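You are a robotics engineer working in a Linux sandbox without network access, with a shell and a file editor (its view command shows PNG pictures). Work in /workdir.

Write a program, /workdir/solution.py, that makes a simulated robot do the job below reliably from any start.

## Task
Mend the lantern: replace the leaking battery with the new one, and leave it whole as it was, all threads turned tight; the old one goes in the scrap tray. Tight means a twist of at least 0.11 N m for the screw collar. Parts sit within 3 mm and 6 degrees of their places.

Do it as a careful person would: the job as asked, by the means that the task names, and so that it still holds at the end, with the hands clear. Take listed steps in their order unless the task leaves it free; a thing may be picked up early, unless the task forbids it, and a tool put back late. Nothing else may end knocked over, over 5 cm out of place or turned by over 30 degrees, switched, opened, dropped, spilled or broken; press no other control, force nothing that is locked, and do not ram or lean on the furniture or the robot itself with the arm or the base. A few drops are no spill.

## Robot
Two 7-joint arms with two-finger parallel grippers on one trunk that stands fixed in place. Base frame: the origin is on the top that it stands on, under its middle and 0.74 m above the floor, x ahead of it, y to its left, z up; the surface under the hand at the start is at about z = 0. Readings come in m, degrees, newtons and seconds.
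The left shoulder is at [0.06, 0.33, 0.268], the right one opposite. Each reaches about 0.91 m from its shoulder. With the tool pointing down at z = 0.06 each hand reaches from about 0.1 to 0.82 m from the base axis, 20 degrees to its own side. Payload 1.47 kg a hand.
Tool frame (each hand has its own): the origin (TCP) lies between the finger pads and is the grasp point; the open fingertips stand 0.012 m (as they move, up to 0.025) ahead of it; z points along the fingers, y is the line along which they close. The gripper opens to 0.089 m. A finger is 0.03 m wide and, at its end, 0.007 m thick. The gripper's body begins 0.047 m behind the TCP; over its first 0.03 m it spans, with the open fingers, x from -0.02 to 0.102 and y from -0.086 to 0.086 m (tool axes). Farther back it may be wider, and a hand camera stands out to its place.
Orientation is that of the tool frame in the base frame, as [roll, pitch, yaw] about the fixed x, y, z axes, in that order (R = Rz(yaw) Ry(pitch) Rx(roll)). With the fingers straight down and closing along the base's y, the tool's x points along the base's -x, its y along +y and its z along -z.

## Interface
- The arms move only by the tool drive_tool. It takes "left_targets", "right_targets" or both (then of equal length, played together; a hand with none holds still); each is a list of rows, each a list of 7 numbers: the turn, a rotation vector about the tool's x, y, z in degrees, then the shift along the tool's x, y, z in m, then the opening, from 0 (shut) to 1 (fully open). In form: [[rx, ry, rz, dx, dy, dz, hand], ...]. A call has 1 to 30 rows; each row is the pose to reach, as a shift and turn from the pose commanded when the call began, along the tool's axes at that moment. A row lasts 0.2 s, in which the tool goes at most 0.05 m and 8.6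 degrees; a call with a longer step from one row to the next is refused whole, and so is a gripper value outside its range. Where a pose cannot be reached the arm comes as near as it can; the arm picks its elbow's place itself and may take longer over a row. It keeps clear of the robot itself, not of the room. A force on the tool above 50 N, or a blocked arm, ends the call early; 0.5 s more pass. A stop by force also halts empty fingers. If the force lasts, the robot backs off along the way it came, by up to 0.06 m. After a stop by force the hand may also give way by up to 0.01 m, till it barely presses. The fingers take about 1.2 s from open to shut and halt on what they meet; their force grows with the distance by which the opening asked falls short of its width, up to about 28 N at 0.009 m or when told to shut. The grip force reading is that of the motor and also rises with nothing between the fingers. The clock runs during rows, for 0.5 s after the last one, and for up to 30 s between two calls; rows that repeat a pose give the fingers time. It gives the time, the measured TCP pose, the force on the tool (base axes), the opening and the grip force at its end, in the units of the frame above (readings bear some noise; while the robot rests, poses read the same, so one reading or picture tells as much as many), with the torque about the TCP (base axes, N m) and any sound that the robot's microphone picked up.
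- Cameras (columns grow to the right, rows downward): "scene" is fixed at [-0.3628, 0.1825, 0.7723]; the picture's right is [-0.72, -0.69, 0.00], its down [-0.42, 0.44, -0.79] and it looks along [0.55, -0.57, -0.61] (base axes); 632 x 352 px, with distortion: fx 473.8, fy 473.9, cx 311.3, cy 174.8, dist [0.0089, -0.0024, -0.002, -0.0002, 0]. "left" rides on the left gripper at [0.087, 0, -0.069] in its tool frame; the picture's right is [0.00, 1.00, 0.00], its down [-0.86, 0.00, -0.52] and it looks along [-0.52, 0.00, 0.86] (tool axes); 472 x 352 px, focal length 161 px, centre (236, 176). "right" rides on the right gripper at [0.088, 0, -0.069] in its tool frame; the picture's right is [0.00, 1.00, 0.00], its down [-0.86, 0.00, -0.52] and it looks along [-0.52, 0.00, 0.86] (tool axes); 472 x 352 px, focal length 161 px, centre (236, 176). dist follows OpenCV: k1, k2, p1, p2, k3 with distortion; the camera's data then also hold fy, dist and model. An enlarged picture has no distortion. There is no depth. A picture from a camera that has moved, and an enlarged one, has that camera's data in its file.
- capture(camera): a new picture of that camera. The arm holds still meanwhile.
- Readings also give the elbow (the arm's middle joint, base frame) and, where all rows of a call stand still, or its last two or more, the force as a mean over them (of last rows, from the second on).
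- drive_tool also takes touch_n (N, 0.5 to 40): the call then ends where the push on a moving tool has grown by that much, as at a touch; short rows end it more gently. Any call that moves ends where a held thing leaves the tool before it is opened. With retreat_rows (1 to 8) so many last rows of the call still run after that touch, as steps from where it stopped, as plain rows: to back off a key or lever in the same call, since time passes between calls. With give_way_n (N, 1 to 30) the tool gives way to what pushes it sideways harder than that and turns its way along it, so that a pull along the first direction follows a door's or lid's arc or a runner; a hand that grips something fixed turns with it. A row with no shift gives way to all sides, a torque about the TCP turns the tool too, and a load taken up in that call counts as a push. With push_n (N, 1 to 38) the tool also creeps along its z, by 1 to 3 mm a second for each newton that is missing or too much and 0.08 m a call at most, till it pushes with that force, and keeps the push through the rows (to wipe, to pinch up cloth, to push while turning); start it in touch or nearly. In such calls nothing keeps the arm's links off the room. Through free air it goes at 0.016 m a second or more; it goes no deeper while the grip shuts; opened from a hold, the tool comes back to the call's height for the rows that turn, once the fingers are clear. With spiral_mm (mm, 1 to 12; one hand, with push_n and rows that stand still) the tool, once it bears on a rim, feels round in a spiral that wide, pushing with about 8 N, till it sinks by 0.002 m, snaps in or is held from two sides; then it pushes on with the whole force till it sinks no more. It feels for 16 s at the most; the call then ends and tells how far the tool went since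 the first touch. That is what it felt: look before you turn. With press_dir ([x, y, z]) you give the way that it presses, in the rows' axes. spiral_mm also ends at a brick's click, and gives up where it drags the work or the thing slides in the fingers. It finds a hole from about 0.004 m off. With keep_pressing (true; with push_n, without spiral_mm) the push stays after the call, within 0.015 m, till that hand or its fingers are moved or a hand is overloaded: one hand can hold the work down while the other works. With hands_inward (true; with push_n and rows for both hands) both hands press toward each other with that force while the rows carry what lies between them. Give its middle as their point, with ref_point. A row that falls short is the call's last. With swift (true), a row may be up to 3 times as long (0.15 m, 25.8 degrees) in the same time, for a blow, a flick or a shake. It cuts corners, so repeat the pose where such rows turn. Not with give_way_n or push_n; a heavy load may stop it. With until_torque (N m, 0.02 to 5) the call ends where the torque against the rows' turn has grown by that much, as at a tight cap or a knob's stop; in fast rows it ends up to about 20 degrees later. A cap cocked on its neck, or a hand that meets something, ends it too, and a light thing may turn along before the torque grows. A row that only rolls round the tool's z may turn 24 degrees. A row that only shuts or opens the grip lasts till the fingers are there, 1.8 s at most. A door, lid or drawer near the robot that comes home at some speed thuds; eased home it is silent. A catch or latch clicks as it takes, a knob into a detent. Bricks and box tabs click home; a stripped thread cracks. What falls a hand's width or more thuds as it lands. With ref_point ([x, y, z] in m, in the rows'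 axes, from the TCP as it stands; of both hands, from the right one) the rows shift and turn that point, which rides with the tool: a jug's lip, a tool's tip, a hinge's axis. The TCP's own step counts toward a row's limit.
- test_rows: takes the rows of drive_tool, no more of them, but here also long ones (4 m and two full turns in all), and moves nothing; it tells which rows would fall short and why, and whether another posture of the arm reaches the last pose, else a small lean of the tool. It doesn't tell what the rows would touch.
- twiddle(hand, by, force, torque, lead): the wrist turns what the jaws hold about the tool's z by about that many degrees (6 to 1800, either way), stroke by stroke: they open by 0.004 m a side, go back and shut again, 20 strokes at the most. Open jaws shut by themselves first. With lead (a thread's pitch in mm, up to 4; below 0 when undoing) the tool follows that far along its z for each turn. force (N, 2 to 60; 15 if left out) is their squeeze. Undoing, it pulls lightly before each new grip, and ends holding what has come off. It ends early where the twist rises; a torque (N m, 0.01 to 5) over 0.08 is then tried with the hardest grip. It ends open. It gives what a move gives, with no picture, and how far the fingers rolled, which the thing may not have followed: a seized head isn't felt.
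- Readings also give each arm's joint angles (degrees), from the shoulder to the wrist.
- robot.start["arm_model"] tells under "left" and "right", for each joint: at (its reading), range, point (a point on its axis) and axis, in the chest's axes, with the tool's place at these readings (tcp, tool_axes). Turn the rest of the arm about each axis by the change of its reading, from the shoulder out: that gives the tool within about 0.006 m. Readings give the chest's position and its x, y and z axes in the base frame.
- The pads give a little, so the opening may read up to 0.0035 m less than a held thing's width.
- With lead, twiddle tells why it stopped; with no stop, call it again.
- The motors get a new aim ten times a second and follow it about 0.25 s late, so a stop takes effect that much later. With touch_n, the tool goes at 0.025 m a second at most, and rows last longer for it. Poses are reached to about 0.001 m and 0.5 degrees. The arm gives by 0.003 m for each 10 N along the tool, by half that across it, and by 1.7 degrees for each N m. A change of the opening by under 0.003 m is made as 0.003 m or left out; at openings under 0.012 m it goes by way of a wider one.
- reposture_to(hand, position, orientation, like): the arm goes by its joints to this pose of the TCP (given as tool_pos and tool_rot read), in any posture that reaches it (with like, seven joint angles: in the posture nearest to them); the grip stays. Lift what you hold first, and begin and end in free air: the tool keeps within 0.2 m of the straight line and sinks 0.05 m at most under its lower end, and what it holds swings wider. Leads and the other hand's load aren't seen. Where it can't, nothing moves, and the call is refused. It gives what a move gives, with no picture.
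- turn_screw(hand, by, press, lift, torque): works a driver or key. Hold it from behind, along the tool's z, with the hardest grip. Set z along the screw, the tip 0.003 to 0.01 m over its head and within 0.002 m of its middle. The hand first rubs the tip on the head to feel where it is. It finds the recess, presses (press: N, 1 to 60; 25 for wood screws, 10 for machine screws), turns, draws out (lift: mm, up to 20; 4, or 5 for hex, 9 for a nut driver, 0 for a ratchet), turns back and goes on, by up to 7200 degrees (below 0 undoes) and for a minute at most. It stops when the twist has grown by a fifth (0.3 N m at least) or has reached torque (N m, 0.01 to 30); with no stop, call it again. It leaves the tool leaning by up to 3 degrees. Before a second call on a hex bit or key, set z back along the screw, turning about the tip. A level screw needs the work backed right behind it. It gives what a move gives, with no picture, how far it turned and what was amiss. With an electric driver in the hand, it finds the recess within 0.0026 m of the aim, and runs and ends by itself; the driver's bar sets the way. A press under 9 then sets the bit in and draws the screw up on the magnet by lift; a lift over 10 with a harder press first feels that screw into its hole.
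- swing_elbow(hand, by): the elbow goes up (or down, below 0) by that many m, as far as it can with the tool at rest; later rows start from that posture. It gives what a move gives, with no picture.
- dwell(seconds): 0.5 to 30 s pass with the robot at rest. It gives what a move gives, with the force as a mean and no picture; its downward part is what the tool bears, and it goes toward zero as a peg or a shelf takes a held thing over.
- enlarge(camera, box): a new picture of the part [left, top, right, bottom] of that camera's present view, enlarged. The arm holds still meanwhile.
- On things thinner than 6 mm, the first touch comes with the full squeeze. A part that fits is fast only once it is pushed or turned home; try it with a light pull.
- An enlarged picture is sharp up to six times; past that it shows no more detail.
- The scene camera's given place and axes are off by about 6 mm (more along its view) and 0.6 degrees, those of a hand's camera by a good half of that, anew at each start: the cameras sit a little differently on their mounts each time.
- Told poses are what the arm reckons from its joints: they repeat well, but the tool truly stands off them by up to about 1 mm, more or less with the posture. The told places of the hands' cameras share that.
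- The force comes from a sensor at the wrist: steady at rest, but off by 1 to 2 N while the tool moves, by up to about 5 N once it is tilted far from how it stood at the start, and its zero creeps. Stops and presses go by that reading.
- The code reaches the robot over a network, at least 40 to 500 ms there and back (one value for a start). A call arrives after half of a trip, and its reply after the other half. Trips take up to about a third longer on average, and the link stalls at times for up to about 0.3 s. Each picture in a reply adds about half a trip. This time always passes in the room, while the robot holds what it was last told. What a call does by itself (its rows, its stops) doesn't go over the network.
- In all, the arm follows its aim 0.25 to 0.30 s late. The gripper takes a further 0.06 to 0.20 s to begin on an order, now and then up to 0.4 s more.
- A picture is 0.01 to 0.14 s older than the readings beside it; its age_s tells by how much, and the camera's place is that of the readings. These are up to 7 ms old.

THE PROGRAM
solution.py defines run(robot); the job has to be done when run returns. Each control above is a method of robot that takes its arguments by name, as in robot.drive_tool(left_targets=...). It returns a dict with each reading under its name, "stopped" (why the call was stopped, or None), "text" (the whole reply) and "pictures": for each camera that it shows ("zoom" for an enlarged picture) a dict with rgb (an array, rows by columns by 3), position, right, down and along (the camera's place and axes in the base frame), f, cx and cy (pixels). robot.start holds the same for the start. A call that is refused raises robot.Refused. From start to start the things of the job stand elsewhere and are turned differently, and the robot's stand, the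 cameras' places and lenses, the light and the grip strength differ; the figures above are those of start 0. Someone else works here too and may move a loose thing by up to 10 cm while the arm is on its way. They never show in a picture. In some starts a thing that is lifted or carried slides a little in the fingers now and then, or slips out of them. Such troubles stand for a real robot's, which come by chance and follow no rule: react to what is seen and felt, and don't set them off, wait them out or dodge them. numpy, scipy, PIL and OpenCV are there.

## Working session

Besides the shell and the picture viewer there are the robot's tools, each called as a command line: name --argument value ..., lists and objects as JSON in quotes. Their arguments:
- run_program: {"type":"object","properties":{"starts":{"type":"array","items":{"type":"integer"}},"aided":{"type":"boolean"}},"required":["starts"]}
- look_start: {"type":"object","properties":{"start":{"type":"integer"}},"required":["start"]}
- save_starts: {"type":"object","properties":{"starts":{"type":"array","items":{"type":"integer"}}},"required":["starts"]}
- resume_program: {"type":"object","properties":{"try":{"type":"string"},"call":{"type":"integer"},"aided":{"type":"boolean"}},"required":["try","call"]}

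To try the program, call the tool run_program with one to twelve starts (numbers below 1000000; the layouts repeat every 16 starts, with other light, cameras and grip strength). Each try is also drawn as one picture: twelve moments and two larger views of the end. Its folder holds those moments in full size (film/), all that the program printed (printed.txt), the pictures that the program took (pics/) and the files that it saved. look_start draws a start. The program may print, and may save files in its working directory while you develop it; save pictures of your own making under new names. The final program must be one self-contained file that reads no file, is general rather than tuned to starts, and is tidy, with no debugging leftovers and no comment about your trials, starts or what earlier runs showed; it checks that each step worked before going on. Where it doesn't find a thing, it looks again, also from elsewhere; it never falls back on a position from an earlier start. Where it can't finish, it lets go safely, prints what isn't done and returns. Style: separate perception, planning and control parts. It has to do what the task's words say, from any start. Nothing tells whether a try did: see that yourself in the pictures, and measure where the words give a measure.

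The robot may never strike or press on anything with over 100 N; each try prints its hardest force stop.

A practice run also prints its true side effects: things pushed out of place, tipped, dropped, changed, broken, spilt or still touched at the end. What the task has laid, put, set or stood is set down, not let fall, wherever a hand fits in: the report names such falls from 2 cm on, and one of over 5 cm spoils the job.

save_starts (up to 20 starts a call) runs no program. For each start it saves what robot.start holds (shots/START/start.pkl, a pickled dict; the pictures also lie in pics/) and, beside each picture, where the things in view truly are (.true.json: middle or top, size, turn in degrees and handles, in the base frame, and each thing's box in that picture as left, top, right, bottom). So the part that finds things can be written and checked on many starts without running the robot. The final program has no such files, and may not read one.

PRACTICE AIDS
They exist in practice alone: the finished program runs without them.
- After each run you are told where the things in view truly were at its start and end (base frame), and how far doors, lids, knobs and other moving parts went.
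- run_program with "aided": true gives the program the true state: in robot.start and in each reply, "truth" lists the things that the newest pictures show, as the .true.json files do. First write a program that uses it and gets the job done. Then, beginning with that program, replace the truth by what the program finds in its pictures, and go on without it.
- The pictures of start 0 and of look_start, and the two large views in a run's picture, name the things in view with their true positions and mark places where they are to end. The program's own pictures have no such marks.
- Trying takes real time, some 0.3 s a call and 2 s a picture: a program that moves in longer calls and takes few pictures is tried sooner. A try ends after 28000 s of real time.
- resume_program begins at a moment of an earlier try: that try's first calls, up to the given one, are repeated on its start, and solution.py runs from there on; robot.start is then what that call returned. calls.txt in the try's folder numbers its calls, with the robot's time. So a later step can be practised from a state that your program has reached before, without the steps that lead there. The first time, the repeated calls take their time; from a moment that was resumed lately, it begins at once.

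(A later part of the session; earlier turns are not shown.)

```bash
cd /workdir && ls -la . src && wc -l src/*.py && cat src/00_head.py src/05_parts.py
```

```text
.:
total 216
drwxr-xr-x  9 agent agent  4096 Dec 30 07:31 .
drwxr-xr-x 22 root  root   4096 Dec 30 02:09 ..
-rw-r--r--  1 agent agent  3242 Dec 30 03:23 bundle.py
-rw-r--r--  1 agent agent  5917 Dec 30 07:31 dbg.py
-rw-r--r--  1 agent agent  2568 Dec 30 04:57 dev.py
-rw-r--r--  1 agent agent  1189 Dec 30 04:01 e_twist.py
-rw-r--r--  1 agent agent   392 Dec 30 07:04 ed.py
-rw-r--r--  1 agent agent  2211 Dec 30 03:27 exp.py
-rw-r--r--  1 agent agent  1147 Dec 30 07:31 inj1.py
-rw-r--r--  1 agent agent  1848 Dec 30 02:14 kin.py
-rw-r--r--  1 agent agent   325 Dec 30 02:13 mont.py
drwxr-xr-x  3 agent agent  4096 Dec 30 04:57 old
drwxr-xr-x  2 agent agent  4096 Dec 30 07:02 old2
drwxr-xr-x  2 agent agent  4096 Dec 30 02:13 pics
drwxr-xr-x 86 agent agent  4096 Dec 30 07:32 runs
drwxr-xr-x 18 agent agent  4096 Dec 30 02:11 shots
-rw-r--r--  1 agent agent 92394 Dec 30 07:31 solution.py
drwxr-xr-x  2 agent agent  4096 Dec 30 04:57 src
drwxr-xr-x  3 agent agent  4096 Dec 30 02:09 start0
-rw-r--r--  1 agent agent   978 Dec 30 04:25 stats.py
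-rw-r--r--  1 agent agent  1071 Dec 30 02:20 t1.py
-rw-r--r--  1 agent agent   604 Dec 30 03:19 t2.py
-rw-r--r--  1 agent agent  2342 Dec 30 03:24 t3.py
-rw-r--r--  1 agent agent  1055 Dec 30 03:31 t4.py
-rw-r--r--  1 agent agent  1078 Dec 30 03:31 t5.py
-rw-r--r--  1 agent agent  2263 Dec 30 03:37 t6.py
-rw-r--r--  1 agent agent   161 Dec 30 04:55 t7.py
-rw-r--r--  1 agent agent   712 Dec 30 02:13 tab.py
-rw-r--r--  1 agent agent  6937 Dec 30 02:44 xlib.py
-rw-r--r--  1 agent agent   368 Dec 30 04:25 yaws.py

src:
total 116
drwxr-xr-x 2 agent agent  4096 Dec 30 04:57 .
drwxr-xr-x 9 agent agent  4096 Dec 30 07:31 ..
-rw-r--r-- 1 agent agent  1696 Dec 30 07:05 00_head.py
-rw-r--r-- 1 agent agent  3503 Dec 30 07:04 05_parts.py
-rw-r--r-- 1 agent agent  9461 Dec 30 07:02 10_edges.py
-rw-r--r-- 1 agent agent  5265 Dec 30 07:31 12_survey.py
-rw-r--r-- 1 agent agent  5410 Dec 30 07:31 14_camera.py
-rw-r--r-- 1 agent agent  5154 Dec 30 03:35 20_kin.py
-rw-r--r-- 1 agent agent  3391 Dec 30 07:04 21_scene.py
-rw-r--r-- 1 agent agent 18006 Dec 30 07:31 22_plan.py
-rw-r--r-- 1 agent agent  4396 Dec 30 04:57 30_control.py
-rw-r--r-- 1 agent agent 29048 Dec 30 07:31 40_job.py
   58 src/00_head.py
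   75 src/05_parts.py
  192 src/10_edges.py
  101 src/12_survey.py
  113 src/14_camera.py
  102 src/20_kin.py
   70 src/21_scene.py
  323 src/22_plan.py
  103 src/30_control.py
  612 src/40_job.py
 1749 total
"""Mend the lantern: swap its leaking battery for the new one.

The collar is undone from the side, so that hood, globe and collar come off as
one piece (the "top"). The lamp unit follows, with its seal ring and reflector
on it. The old battery goes into the scrap tray and the new one into the base;
then the lantern is built up again and the collar is turned tight.

The file has four parts: perception, planning, control and the job itself.
Lengths are in m and angles in degrees; places are in the base frame.
"""
from contextlib import suppress
from dataclasses import dataclass, field, replace
from itertools import product

import cv2
import numpy as np
from scipy import ndimage
from scipy.optimize import least_squares
from scipy.spatial import cKDTree
from scipy.spatial.transform import Rotation

UP = np.array([0.0, 0.0, 1.0])
FULL_OPENING = 0.0888
FINGER_WIDTH = 0.03


class Setback(Exception):
    """A step went wrong; another attempt may succeed."""


class Trouble(Exception):
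    """A step cannot be done."""


def unit(vectors):
    return vectors / np.maximum(np.linalg.norm(vectors, axis=-1, keepdims=True), 1e-12)


def level(heading):
    """The level unit vector(s) of a heading."""
    angle = np.radians(heading)
    return np.stack([np.cos(angle), np.sin(angle), np.zeros_like(angle)], axis=-1)


def heading_of(vector):
    return np.degrees(np.arctan2(vector[..., 1], vector[..., 0]))


def wrapped(angle):
    return (angle + 180.0) % 360.0 - 180.0


def fingertip_lead(opening):
    """How far the fingertips stand ahead of the TCP: they swing on links."""
    swing = 0.645 - (FULL_OPENING - opening) / 0.11
    return 0.055 * np.sqrt(1.0 - swing ** 2) - 0.030




# ---------------------------------------------------------------------------
# The lantern's parts
# ---------------------------------------------------------------------------

@dataclass(eq=False)
class Shape:
    """A solid of revolution, by (radius, height) pairs in mm: its outline, and its sharp rings."""

    outline: list
    rings: list

    def __post_init__(self):
        self.outline, self.rings = np.array(self.outline) / 1000, np.array(self.rings) / 1000
        self.radius, self.top = self.outline.max(axis=0)
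        self.bottom = self.outline[0, 1]

    def radius_at(self, heights):
        return np.interp(heights, self.outline[:, 1], self.outline[:, 0], left=0.0, right=0.0)


@dataclass(eq=False)
class Part:
    """A thing of the job. Heights count from its own foot, but for `seat` and `entry`."""

    name: str
    signs: list            # (colour, there or not, inner radius, outer radius, height), in mm
    shape: Shape           # as it stands on the table
    hanging: Shape = None  # as it hangs in the fingers or sits in the lantern
    least_vote: float = 0.05   # how well the signs must agree
    least_edges: float = 0.62  # the share of its edges that must be found
    width: float = 0.0     # between the fingers
    lowest: float = 0.0    # the fingers stay above this
    seat: float = 0.0      # the height of its foot in the lantern
    entry: float = 0.0     # the height of its foot where it begins to fit

    def __post_init__(self):
        self.hanging = self.hanging or self.shape


def top_shape(collar):
    """Globe and hood, with the collar's lower edge at this height."""
    hood = [(29.3, 62), (29.3, 71), (8, 81), (8, 85), (6, 87)]
    rings = [(29.4, collar), (29.4, collar + 28), (23.7, collar + 28)]
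    return Shape(rings + [(23.7, 62)] + hood, rings + hood)


CELL = Shape([(16.4, 0), (16.4, 58), (15, 59)], [(16.4, 0.5), (16.4, 46), (15, 59), (3.7, 60.3)])
CELL_TOP = [("red", True, 4, 12, 59), ("red", False, 22, 30, 59)]

BASE = Part("lantern", [("green", True, 34, 46, 6), ("green", False, 58, 68, 5)],
            Shape([(51, 0), (51, 5), (30.8, 8), (30.8, 40), (25.4, 40), (25.4, 52)],
                  [(51, 5), (30.8, 8), (30.8, 40), (25.4, 40), (25.4, 52), (18.3, 52)]),
            least_vote=0.15, least_edges=0.45)
TRAY = Part("scrap tray", [("red", True, 0, 42, 17), ("red", False, 72, 88, 17)], Shape([(70, 0), (70, 30)], []),
            least_vote=0.4)
OLD = Part("leaking battery", CELL_TOP, CELL, width=0.0327, lowest=0.046, seat=0.0085, entry=0.052)
NEW = replace(OLD, name="new battery", signs=CELL_TOP + [("blue", True, 0, 14, 10)])
LAMP = Part("lamp unit", [("red", True, 21, 26, 8), ("red", False, 0, 14, 32), ("red", False, 34, 42, 8)],
            Shape([(25.4, 0), (25.4, 11), (20.2, 11), (20.2, 30), (8, 35), (8, 55), (6, 59)],
                  [(25.4, 3), (25.4, 11), (20.2, 11), (20.2, 30), (6, 59)]),
            width=0.0159, lowest=0.038, seat=0.052, entry=0.069)
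TOP = Part("top", [("green", True, 10, 24, 73), ("green", False, 38, 48, 71)], top_shape(0), top_shape(-20),
           width=0.0585, lowest=0.054, seat=0.063, entry=0.085)

MENDED = [NEW, LAMP, TOP]
CELL_COLOURS = {OLD: "brown", NEW: "blue"}
LYING = {part: replace(part, signs=[(colour, True, 0, 11, 24), (colour, False, 40, 50, 16)], least_vote=0.25)
         for part, colour in CELL_COLOURS.items()}

TRAY_FLOOR = 0.004
COLLAR_WIDTH, COLLAR_GRIP_HEIGHT = 0.0588, 0.0645
THREAD_PITCH, THREAD_TURN = 0.002, 1080.0
TIGHT_TWIST = 0.11
```

```bash
cd /workdir && cat src/40_job.py
```

```text
# ---------------------------------------------------------------------------
# The job
# ---------------------------------------------------------------------------

STATIONS = [(-25, 0, 10), (0, 0, 10), (25, 0, 10), (50, 0, 10), (75, 0, 10), (100, 0, 10), (75, -50, -25)]
MOST_SETBACKS = 14


def must(done, doing):
    if not done:
        raise Setback(f"the hand was stopped while {doing}")


@dataclass
class Hold:
    """A part in the fingers: its pose in the tool frame, the tilt at which it was taken, and its width there."""

    part: Part
    pos: np.ndarray
    rot: np.ndarray
    tilt: float
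    width: float
    raising: bool = False  # it lay, and can be stood up from this grip

    def body(self, hand):
        return Body(self.part.hanging, hand.pos + hand.rot @ self.pos, hand.rot @ self.rot)

    def tool_pose(self, place, heading):
        """The tool's pose that stands the part upright at a place."""
        rot = tool_axes(heading, np.degrees(np.arctan2(self.rot[0, 2], -self.rot[2, 2])))
        return place - rot @ self.pos, rot


class Job:
    """The work of one arm on the lantern."""

    def __init__(self, robot, side):
        self.hand = Hand(robot, side)
        self.camera = Camera(robot, self.hand)
        self.arm = Arm(robot.start, side)
        self.planner = Planner(self.arm, Arm(robot.start, "left" if side == "right" else "right"))
        self.scene = Scene()
        self.grid = table_grid(self.arm.foot + [0.1, 0.0, 0.0], 0.42)
        self.tint = self.bare = self.hold = None

    # Getting about

    def rise(self):
        """From the start, go up and to the first station."""
        self.hand.move(np.array([*self.hand.pos[:2], 0.36]))
        pos, rot = self.planner.station(0.0)
        self.hand.reposture(pos, rot, self.arm.posture(pos[None], rot[None])[0][0])

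    def travel(self, goal):
        """Take the empty hand to a posture; False if no way there is open."""
        for attempt in range(3):
            routes = self.planner.routes(self.hand.joints, goal, self.hand.opening, self.scene.bodies())
            if len(routes) <= attempt:
                break
            pos, rot, _, _ = self.arm.forward(np.array(routes[attempt]))
            if all(self.hand.reposture(*stop) for stop in zip(pos, rot, routes[attempt])):
                return True
        return False

    def withdraw(self, azimuth=0.0):
        pos, rot = self.planner.station(azimuth)
        return self.travel(self.arm.posture(pos[None], rot[None])[0][0])

    def shift(self, pos):
        """Go straight to a place without turning the hand; False if that way is not open."""
        hand = self.hand
        poses = line(hand.aim_pos, hand.aim_rot, pos, hand.aim_rot, 0.02)
        _, strain = self.planner.trace(hand.joints[None], poses[-1::-2][::-1], hand.opening,
                                       apart(self.scene.bodies(), hand.pos))
        return np.isfinite(strain[0]) and hand.drive(poses)

    # Finding things

    def survey(self, in_depth=False):
        """Views of the whole work place; in depth, they come in pairs."""
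        must(self.withdraw(STATIONS[0][0]), "going up")
        views = []
        for station in STATIONS:
            pos, rot = self.planner.station(*station)
            for aside in (-0.022, 0.022) if in_depth else (0.0,):
                must(self.hand.move(pos - self.arm.outward * aside * rot[:, 1], rot), "looking round")
                views.append(self.camera.wide())
        return views

    def explore(self):
        """Find the lantern, the new battery and the tray, and what stands in the way."""
        views = self.survey(in_depth=True)
        self.tint = table_tint(views, self.grid[np.linalg.norm(self.grid - self.arm.foot, axis=-1) < 0.3][::7])
        tall = tall_points(zip(views[::2], views[1::2]))
        self.scene = Scene()
        for part in (BASE, NEW, TRAY):
            for place in likely_places(views, self.tint, part, self.grid)[:1]:
                self.scene.places[part] = place
                tall = tall[np.linalg.norm((tall - place)[:, :2], axis=1) > part.shape.radius + 0.03]
        self.planner.note_tall(tall)
        if BASE not in self.scene.places:
            raise Setback(f"the lantern is not in sight of the {self.hand.side} arm")
        self.bare = bare_table(views, self.tint, self.grid, self.scene.places[BASE])
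        self.scene.missing = [NEW] + [TRAY] * (TRAY not in self.scene.places)

    def calibrate(self):
        """Learn how the camera sits on the hand, from views of the lantern from several sides."""
        lantern = self.scene.group(BASE)
        views = [self.camera.close(lantern, 0.025)
                 for joints in self.planner.outlooks(lantern[0].pos, 0.15, self.scene.bodies()) if self.travel(joints)]
        if len(views) < 2:
            raise Setback("the lantern cannot be looked at")
        shift = np.median([search(view, lantern, [], np.eye(3)[:2], 0.02)[0] for view in views], axis=0)
        lantern, found, error = fit(views, self.scene.group(BASE, lantern[0].pos + shift), np.eye(6)[:2], camera=True)
        if found < ENOUGH_EDGES + 0.17:
            raise Setback("the views of the lantern do not agree")
        self.camera.mount = self.camera.mount.adjusted(error)
        self.scene.places[BASE] = lantern[0].pos

    def prepare(self):
        """Look the work place over; False if this arm does not make out the lantern."""
        try:
            self.explore()
            self.calibrate()
            return True
        except Setback as setback:
            print(f"{setback}; looking again")
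            self.withdraw()
            return False

    def held_bodies(self):
        return [self.hold.body(self.hand)] if self.hold else []

    def confirm(self, part, place):
        """Look closely whether a loose part or the base is near a place, and note where and how."""
        scene = self.scene
        group, others = scene.group(part, place), scene.bodies(but=part) + self.held_bodies()
        seen, found = fit_standing(self.camera.close(group), group, others)
        if found > part.least_edges:
            scene.places[part] = seen
            scene.lying.pop(part, None)
            return True
        if part in LYING:
            others = [body for body in others if body.shape is not TRAY.shape]
            cell = fit_lying(self.camera.close(group, 0.035), self.tint, part, place, others)
            if cell:
                scene.places[part], scene.lying[part] = cell.middle - CELL.radius * UP, cell
                return True
        return False

    def candidates(self, part, views, grid):
        """Places where the views hint at a thing, and where no other one is known to stand."""
        others = [body.pos for body in self.scene.bodies(but=part) if body.shape is not TRAY.shape]
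        places = likely_places(views, self.tint, part, grid)
        if part in LYING:
            places += likely_places(views, self.tint, LYING[part], grid)
        return [place for place in places
                if part is TRAY or all(np.linalg.norm((place - other)[:2]) > 0.028 for other in others)]

    def spot(self, part):
        """Look for a thing from where the hand is; True if it is seen."""
        last = self.scene.places[part]
        if part is not TRAY and self.confirm(part, last):
            return True
        for place in self.candidates(part, [without(self.camera.wide(), self.held_bodies())], table_grid(last, 0.14)):
            if part is TRAY:
                self.scene.places[TRAY] = place
                return True
            in_tray = np.linalg.norm(place - self.scene.places.get(TRAY, UP)) < 0.05
            if self.confirm(part, place + in_tray * TRAY_FLOOR * UP):
                return True
        return False

    def glance_about(self, part):
        """Look for a thing from a few places nearby, with the held part kept upright."""
        middle, heading = np.array([*self.hand.pos[:2], 0.27]), self.hand.heading
        places = [middle] + [middle + 0.07 * level(heading + aside) for aside in (0, 70, -70)]
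        return any(self.shift(place) and self.spot(part) for place in places)

    def look_for(self, part):
        """Look for a thing from several sides of where it was, and then over the whole work place."""
        def guesses():
            if part in self.scene.places:
                yield self.scene.places[part]
            for _ in range(2):
                yield from self.candidates(part, self.survey(), self.grid)

        for place in guesses():
            self.scene.places[part] = place
            top = max(body.pos[2] + body.shape.top for body in self.scene.group(part))
            for joints in self.planner.outlooks(place * [1, 1, 0], max(top, 0.11), self.scene.bodies()):
                if self.travel(joints) and self.spot(part):
                    return
        raise Trouble(f"the {part.name} cannot be found")

    def fell_back(self, part):
        """Look whether a part that was lost above the lantern sits in it again, and note it if so."""
        scene, base = self.scene, self.scene.places[BASE]
        if part in (BASE, TRAY) or np.linalg.norm(scene.places.get(part, UP) - base) > 0.02:
            return False
        scene.stack.append(part)
        *others, body = scene.group(BASE)
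        for joints in self.planner.outlooks(base, body.pos[2] + body.shape.top + 0.02, scene.bodies()):
            if self.travel(joints):
                view = self.camera.close([body])
                seen, found = fit_standing(view, [body], others)
                seated = found > part.least_edges and np.linalg.norm(seen - body.pos) < 0.004
                if seated and bears_sign(view, self.tint, part, seen):
                    del scene.places[part]
                    return True
        scene.stack.pop()
        return False

    def find(self, part):
        if not (self.glance_about(part) if self.hold else self.fell_back(part)):
            if self.hold:
                self.bring(self.hold.part, None)
            self.look_for(part)
        self.scene.missing.remove(part)

    def still_there(self, part, tolerance=0.012):
        """Look at a part that the hand has come to; it is a setback if it is gone or has moved."""
        scene = self.scene
        before, lay = scene.place(part), part in scene.lying
        if not self.spot(scene.whole(part)):
            scene.miss(part)
            raise Setback(f"the {part.name} is not where it was")
        if np.linalg.norm(scene.place(part) - before) > tolerance or lay != (part in scene.lying):
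            raise Setback(f"the {part.name} has moved")
        return scene.place(part)

    # The collar

    def reach_collar(self):
        """Bring the open fingers round the collar."""
        hand, place = self.hand, self.scene.places[BASE]
        hand.grip(FULL_OPENING)
        for sweep in self.planner.sweeps(place, self.scene.bodies())[:12]:
            turns = np.linspace(-1, 1, 7) * sweep.half
            way = [collar_pose(place, sweep.middle + turn, sweep.tilt) for turn in (0, *turns[2::-1], *turns[1:])]
            if self.travel(sweep.joints) and hand.can_follow(way):
                break
        else:
            raise Setback("the collar cannot be reached")
        if np.linalg.norm(self.still_there(BASE) - place) < 0.0025:
            self.scene.places[BASE] = place  # as seen from above, which tells it better
        pose = collar_pose(self.scene.places[BASE], sweep.middle, sweep.tilt)
        if not (hand.move(pose[0] - 0.075 * pose[1][:, 2], pose[1]) and hand.move(*pose, touch_n=6)):
            self.leave_collar(sweep)
            raise Setback("something is in the way of the collar")
        hand.trim(*pose)
        return sweep

    def leave_collar(self, sweep):
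        hand, place = self.hand, self.scene.places[BASE]
        hand.grip(FULL_OPENING)
        if abs(wrapped(hand.heading - sweep.middle)) > 2:
            hand.drive(self.swing(sweep, hand.heading, sweep.middle))
        hand.move(*collar_pose(place, sweep.middle, sweep.tilt, Sweep.BACK), step=0.025)

    def swing(self, sweep, first, last, pitch=0.0, push=0.0, step=8.4):
        """Poses round the collar from one heading to another, following the thread's pitch."""
        turn = wrapped(last - first)
        return [collar_pose(self.scene.places[BASE] + (pitch * share * turn / 360 - push) * UP,
                            first + share * turn, sweep.tilt) for share in eased(abs(turn) / step)]

    def stroke(self, sweep, turn, push=0.001):
        """Take a new grip on the collar and turn it; pushed down, the base holds fast on the table."""
        hand, first, last, firm = self.hand, sweep.middle - turn / 2, sweep.middle + turn / 2, push > 0.001
        back = self.swing(sweep, hand.heading, first)
        poses = [(hand.aim_pos, hand.aim_rot, COLLAR_WIDTH + 0.012), *back, back[-1], (*back[-1], 0.0)]
        poses += self.swing(sweep, first, first, push=push) * (4 if firm else 1)
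        poses += self.swing(sweep, first, last, THREAD_PITCH, push, 3.0 if firm else 5.5)
        self.scene.collar = "turning"
        must(hand.drive(poses), "turning the collar")
        if not hand.holds(COLLAR_WIDTH):
            self.scene.miss(BASE)
            raise Setback("the collar is not in the fingers")
        self.scene.undone += turn

    def collar_is_free(self):
        """Lift the collar a little: while its thread holds, the whole lantern comes along."""
        hand, pos = self.hand, self.hand.aim_pos
        hand.move(pos + 0.005 * UP, step=0.005)
        lifted = hand.load()
        hand.move(pos + 0.0005 * UP, step=0.005)
        hand.grip(COLLAR_WIDTH + 0.012)
        return lifted - hand.load() < 3.0

    def collar_twist(self):
        """The twist with which the last stroke ended, against the open hand in the same posture."""
        hand, place = self.hand, self.scene.places[BASE]
        gripped = hand.twist(place)
        hand.grip(COLLAR_WIDTH + 0.012)
        opened = hand.twist(place)
        hand.rest()
        return gripped - (opened + hand.twist(place)) / 2

    def undo_collar(self):
        scene, sweep = self.scene, self.reach_collar()
        try:
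            self.stroke(sweep, 30.0, push=0.003)
            while scene.undone < THREAD_TURN + 10 or not self.collar_is_free():
                if scene.undone > 2.5 * THREAD_TURN:
                    raise Trouble("the collar does not come undone")
                self.stroke(sweep, 2 * sweep.half, push=0.003 if scene.undone > 1.3 * THREAD_TURN else 0.001)
            scene.collar, scene.undone = "free", THREAD_TURN
        finally:
            self.leave_collar(sweep)

    def tighten_collar(self):
        """Turn the collar on, in shorter strokes toward the end, till the twist is well over what is asked."""
        scene, sweep, twists = self.scene, self.reach_collar(), [0.0] * 3
        try:
            while twists[-1] < 3.2 * TIGHT_TWIST and min(twists[-3:]) < 1.3 * TIGHT_TWIST:
                if scene.undone < -1.2 * THREAD_TURN:
                    scene.misfit, scene.undone = True, THREAD_TURN
                    raise Setback("the collar's thread does not take")
                if twists[-1] > TIGHT_TWIST:
                    self.stroke(sweep, -7.0, push=0.002)
                elif scene.undone - 2 * sweep.half < 0.12 * THREAD_TURN:
                    self.stroke(sweep, -20.0, push=0.002)
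                else:
                    self.stroke(sweep, -2 * sweep.half)
                twists.append(self.collar_twist())
            if scene.undone > 0.35 * THREAD_TURN:
                scene.misfit = True
                raise Setback("the collar binds before it is down")
            scene.collar, scene.undone = "tight", 0.0
        finally:
            self.leave_collar(sweep)

    # Moving parts

    def destinations(self, part, goal):
        if goal:
            return [self.scene.places[goal] + (part.seat if goal is BASE else TRAY_FLOOR) * UP]
        return self.planner.parking_spots(self.grid, self.bare, self.scene.places[BASE], self.scene.bodies())

    def come_over(self, part, goal):
        """Bring the hand above a part, so that it can take it to the goal; gives the plan and the place there."""
        hand, place, bodies = self.hand, self.scene.place(part), self.scene.bodies_without(part)
        turn = -self.scene.spins[part] if goal is BASE and part in self.scene.spins else None
        hand.grip(approach_opening(part))
        for target in self.destinations(part, goal):
            tried = set()
            for plan in self.planner.transfers(part, place, target, bodies, turn):
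                if (plan.tilt, plan.first_bearing) in tried or len(tried) > 7:
                    continue
                tried.add((plan.tilt, plan.first_bearing))
                way = self.planner.arc(place, target, plan.first_bearing, plan.last_bearing, np.linspace(0, 1, 5))
                way = [(place, way[0][1])] + [(spot + plan.height * UP, to) for spot, to in way] + [(target, way[-1][1])]
                if self.travel(plan.joints) and hand.can_follow([grip_pose(part, *stop, plan.tilt) for stop in way]):
                    return plan, target
        raise Setback(f"there is no way to move the {part.name}")

    def take(self, part, plan):
        hand, scene, heading = self.hand, self.scene, self.hand.heading
        pos, rot = grip_pose(part, self.still_there(part), heading, plan.tilt)
        must(hand.move(pos + 0.8 * plan.hover * UP, rot) and hand.move(pos, rot, touch_n=5), f"coming to the {part.name}")
        place = self.still_there(part, 0.006)
        hand.trim(*grip_pose(part, place, heading, plan.tilt))
        spin = Rotation.from_euler("z", scene.spins.get(part, 0.0), degrees=True).as_matrix()
        hold = Hold(part, (place - hand.pos) @ hand.rot, hand.rot.T @ spin, plan.tilt, part.width)
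        pos, before = hand.aim_pos, hand.load()
        hand.grip(0.0)
        if not hand.holds(part.width):
            scene.miss(part)
            raise Setback(f"the {part.name} is not in the fingers")
        hand.move(pos + 0.008 * UP, step=0.008)
        if hand.load() - before > 3.5:
            hand.move(pos, step=0.008)
            scene.collar = "turning" if part is TOP else scene.collar
            raise Setback(f"the {part.name} does not come off")
        self.hold, scene.misfit = hold, False
        scene.remove(part)

    def feel_hold(self):
        if not self.hand.holds(self.hold.width):
            raise Setback(f"the {self.hold.part.name} has slipped out")

    def check_hold(self):
        """See that the part is still in the fingers, and how it sits there."""
        self.feel_hold()
        hand, hold = self.hand, self.hold
        believed = hold.body(hand)
        seen = fit_held(self.camera.close([believed]), believed, hand.pos, hand.rot)
        if seen is not None:
            hold.pos, hold.rot = (seen.pos - hand.pos) @ hand.rot, hand.rot.T @ seen.rot

    def carry(self, target, straighten):
        """Take the held part to above a place; with `straighten`, turned as it was in the lantern."""
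        hand, hold, planner = self.hand, self.hold, self.planner
        self.feel_hold()
        body = hold.body(hand)
        held = wrapped(hand.heading - planner.azimuth(body.pos)), hold.tilt, hand.joints
        turn = -heading_of(body.rot[:, 0]) if straighten else None
        for plan in planner.transfers(hold.part, body.pos, target, self.scene.bodies(), turn, held)[:6]:
            sweep = abs(wrapped(planner.azimuth(target) - planner.azimuth(body.pos)))
            steps = max(np.linalg.norm((target - body.pos)[:2]) / 0.025,
                        (sweep + abs(plan.last_bearing - plan.first_bearing)) / 7.0)
            way = planner.arc(body.pos, target, plan.first_bearing, plan.last_bearing, [0.0, *eased(steps)])
            poses = [hold.tool_pose(place + plan.height * UP, heading) for place, heading in way]
            if hand.can_follow(poses[:-1:3] + poses[-1:]):
                done = hand.drive(line(hand.aim_pos, hand.aim_rot, *poses[0], 0.02) + poses[1:])
                self.feel_hold()
                must(done, f"carrying the {hold.part.name}")
                return True
        return False

    def lower(self, place, heading):
        """Lower the held part until it rests; False if that is not at the place's height."""
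        hand, hold = self.hand, self.hold
        if hand.move(*hold.tool_pose(place + 0.003 * UP, heading), touch_n=8):
            hand.move(*hold.tool_pose(place - 0.005 * UP, heading), step=0.001, touch_n=3)
        self.feel_hold()
        if abs(hold.body(hand).pos[2] - place[2]) > 0.003:
            self.check_hold()
        return abs(hold.body(hand).pos[2] - place[2]) < 0.003

    def release(self):
        hand, part = self.hand, self.hold.part
        if part not in (OLD, NEW):
            self.scene.spins[part] = heading_of(self.hold.body(hand).rot[:, 0])
        hand.grip(approach_opening(self.hold))
        self.hold = None
        must(hand.move(hand.aim_pos + (part.shape.top - part.lowest + 0.035) * UP, step=0.02), "drawing back")

    def set_down(self, place):
        hand, hold, heading = self.hand, self.hold, self.hand.heading
        self.check_hold()
        above = hold.tool_pose(place + (0.012 - hold.part.hanging.bottom) * UP, heading)
        if not (hand.move(*above, touch_n=4) and self.lower(place, heading)):
            self.bare[np.linalg.norm(self.grid - place, axis=-1) < 0.06] = 0.0
            raise Setback(f"the {hold.part.name} finds no footing")
        self.scene.places[hold.part] = np.array([*hold.body(hand).pos[:2], place[2]])
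        self.release()

    def fit_in(self):
        """Put the held part into the lantern, which it hangs above."""
        hand, hold, heading = self.hand, self.hold, self.hand.heading
        part = hold.part
        for aside in np.vstack([np.zeros((2, 3)), 0.0015 * level(np.array([0.0, 120.0, 240.0]))]):
            above = hold.tool_pose(self.scene.places[BASE] + (part.entry + 0.012) * UP, heading)
            must(hand.move(*above, touch_n=5), f"bringing the {part.name} to the lantern")
            self.check_hold()
            base = self.still_there(BASE) + aside
            hand.trim(*hold.tool_pose(base + (part.entry + 0.005) * UP, heading))
            if self.lower(base + part.seat * UP, heading):
                self.scene.stack.append(part)
                return self.release()
        raise Setback(f"the {part.name} does not go in")

    def bring(self, part, goal):
        """Move a part into the BASE, into the TRAY, or else to a free place on the table."""
        if part in self.scene.lying:
            return self.recover(part, goal if goal is TRAY else None)
        targets = self.destinations(part, goal)
        if not self.hold:
            plan, target = self.come_over(part, goal)
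            self.take(part, plan)
            targets = [target] if goal else [target] + targets
        straighten = goal is BASE and part in self.scene.spins
        target = next((target for target in targets if self.carry(target, straighten)), None)
        if target is None and not goal:
            raise Trouble(f"there is no place for the {part.name}")
        if target is None:
            self.bring(part, None)
            raise Setback(f"the {part.name} needs another grip")
        if goal:
            self.check_hold()
            target = self.still_there(goal, 0.02) + target[2] * UP
        if goal is BASE:
            self.fit_in()
        else:
            self.set_down(target)
        self.still_there(part)

    # Batteries that have fallen over

    def take_lying(self, part):
        hand, scene = self.hand, self.scene
        pinches = self.planner.pinches(scene.lying[part], part is NEW, scene.bodies(but=part))
        if not pinches:
            raise Trouble(f"the {part.name} lies out of reach")
        for pinch, joints in pinches:
            hand.grip(pinch.width + 0.012)
            if self.travel(joints):
                self.still_there(part)
                cell = scene.lying[part]
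                pos, rot = pinch.pose(cell)
                if hand.move(pos + 0.1 * UP, rot) and hand.move(pos, rot, touch_n=4):
                    break
                hand.move(pos + 0.12 * UP, rot)
        else:
            raise Setback(f"there is no room to take the {part.name}")
        hand.grip(0.0)
        self.hold = Hold(part, (cell.pos - hand.pos) @ hand.rot, hand.rot.T @ cell.rot, pinch.tilt, pinch.width,
                         raising=pinch.raising and part is NEW)
        scene.remove(part)
        self.feel_hold()
        must(hand.move(pos + 0.12 * UP, step=0.02), f"lifting the {part.name}")

    def lay_down(self, place):
        hand = self.hand
        pos = hand.aim_pos + place + CELL.radius * UP - self.hold.body(hand).middle
        if hand.move(pos + 0.06 * UP, touch_n=5):
            hand.move(pos - 0.004 * UP, touch_n=3)
        self.scene.places[self.hold.part] = place
        self.release()

    def recover(self, part, goal):
        """Lay a lying battery in the tray, or stand it on a free place; failing that, lay it where it has room."""
        if not self.hold:
            self.take_lying(part)
        hand, hold = self.hand, self.hold
        tilts = [hold.tilt + lean for lean in ([90] if hold.raising else [0, -13, 13, -25, 25])]
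        bearing = 0.0 if hold.raising else hand.heading - heading_of(hold.body(hand).rot[:, 2])
        perches = self.planner.perches(self.destinations(part, goal), tilts, bearing, self.scene.bodies())
        place = next((spot for spot, joints in perches if self.travel(joints)), None)
        self.check_hold()
        if place is None:
            raise Trouble(f"there is no place for the {part.name}")
        if goal:
            place = self.still_there(goal, 0.02) + TRAY_FLOOR * UP
        if hold.raising:
            self.set_down(place)
        else:
            self.lay_down(place)
        self.scene.miss(part)

    # The whole

    def inspect(self):
        """Look once more at the lantern and at the leaking battery."""
        self.look_for(BASE)
        put = self.scene.places[OLD]
        self.look_for(OLD)
        if np.linalg.norm(self.scene.places[OLD] - put) > 0.005:
            self.look_for(TRAY)
        self.scene.inspected = not self.scene.not_done()

    def step(self):
        """Do what the state of things calls for next."""
        scene = self.scene
        part = self.hold.part if self.hold else None if scene.missing else scene.next_part()
        if scene.missing:
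            self.find(scene.missing[0])
        elif part is TOP and part in scene.stack and scene.collar != "free":
            self.undo_collar()
        elif part:
            self.bring(part, scene.goal(part))
        elif scene.collar != "tight":
            self.tighten_collar()
        else:
            self.inspect()

    def get_clear(self):
        """After a setback, free the fingers of whatever they do not rightly hold, and go up."""
        hand = self.hand
        if self.hold and not hand.holds(self.hold.width):
            self.scene.places[self.hold.part] = self.hold.body(hand).middle * [1, 1, 0]
            self.scene.miss(self.hold.part)
            self.hold = None
        if not self.hold and hand.aim_opening == 0.0:
            hand.grip(min(FULL_OPENING, hand.opening + 0.024))
        if hand.rot[2, 2] < -0.6:
            hand.move(hand.aim_pos + max(0.0, (0.24 if self.hold else 0.19) - hand.pos[2]) * UP, step=0.02)

    def mend(self):
        setbacks = 0
        while not self.scene.inspected:
            try:
                self.step()
            except Setback as setback:
                setbacks += 1
                if setbacks > MOST_SETBACKS:
                    raise Trouble(str(setback)) from setback
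                print(f"{setback}; trying again")
                self.get_clear()

    def finish(self):
        """Set down what is still held, and take the hand away."""
        for _ in range(3):
            self.get_clear()
            with suppress(Setback, Trouble):
                if self.hold:
                    self.bring(self.hold.part, None)
        if self.hold:
            self.hand.move(self.hand.aim_pos * [1, 1, 0], touch_n=3)
            with suppress(Setback):
                self.release()
        self.withdraw()


def run(robot):
    first = likely_side(robot.start)
    jobs = [Job(robot, side) for side in sorted(("left", "right"), key=lambda side: side != first)]
    for job in reversed(jobs):
        job.rise()
    job = next((job for job in jobs * 2 if job.prepare()), None)
    if job is None:
        print("Not done: the lantern was not found, so nothing was touched.")
        return
    try:
        job.mend()
    except Trouble as trouble:
        print(f"Given up: {trouble}.")
    job.finish()
    left = job.scene.not_done()
    print("Not done: " + "; ".join(left) + "." if left else "The lantern is mended.")
```

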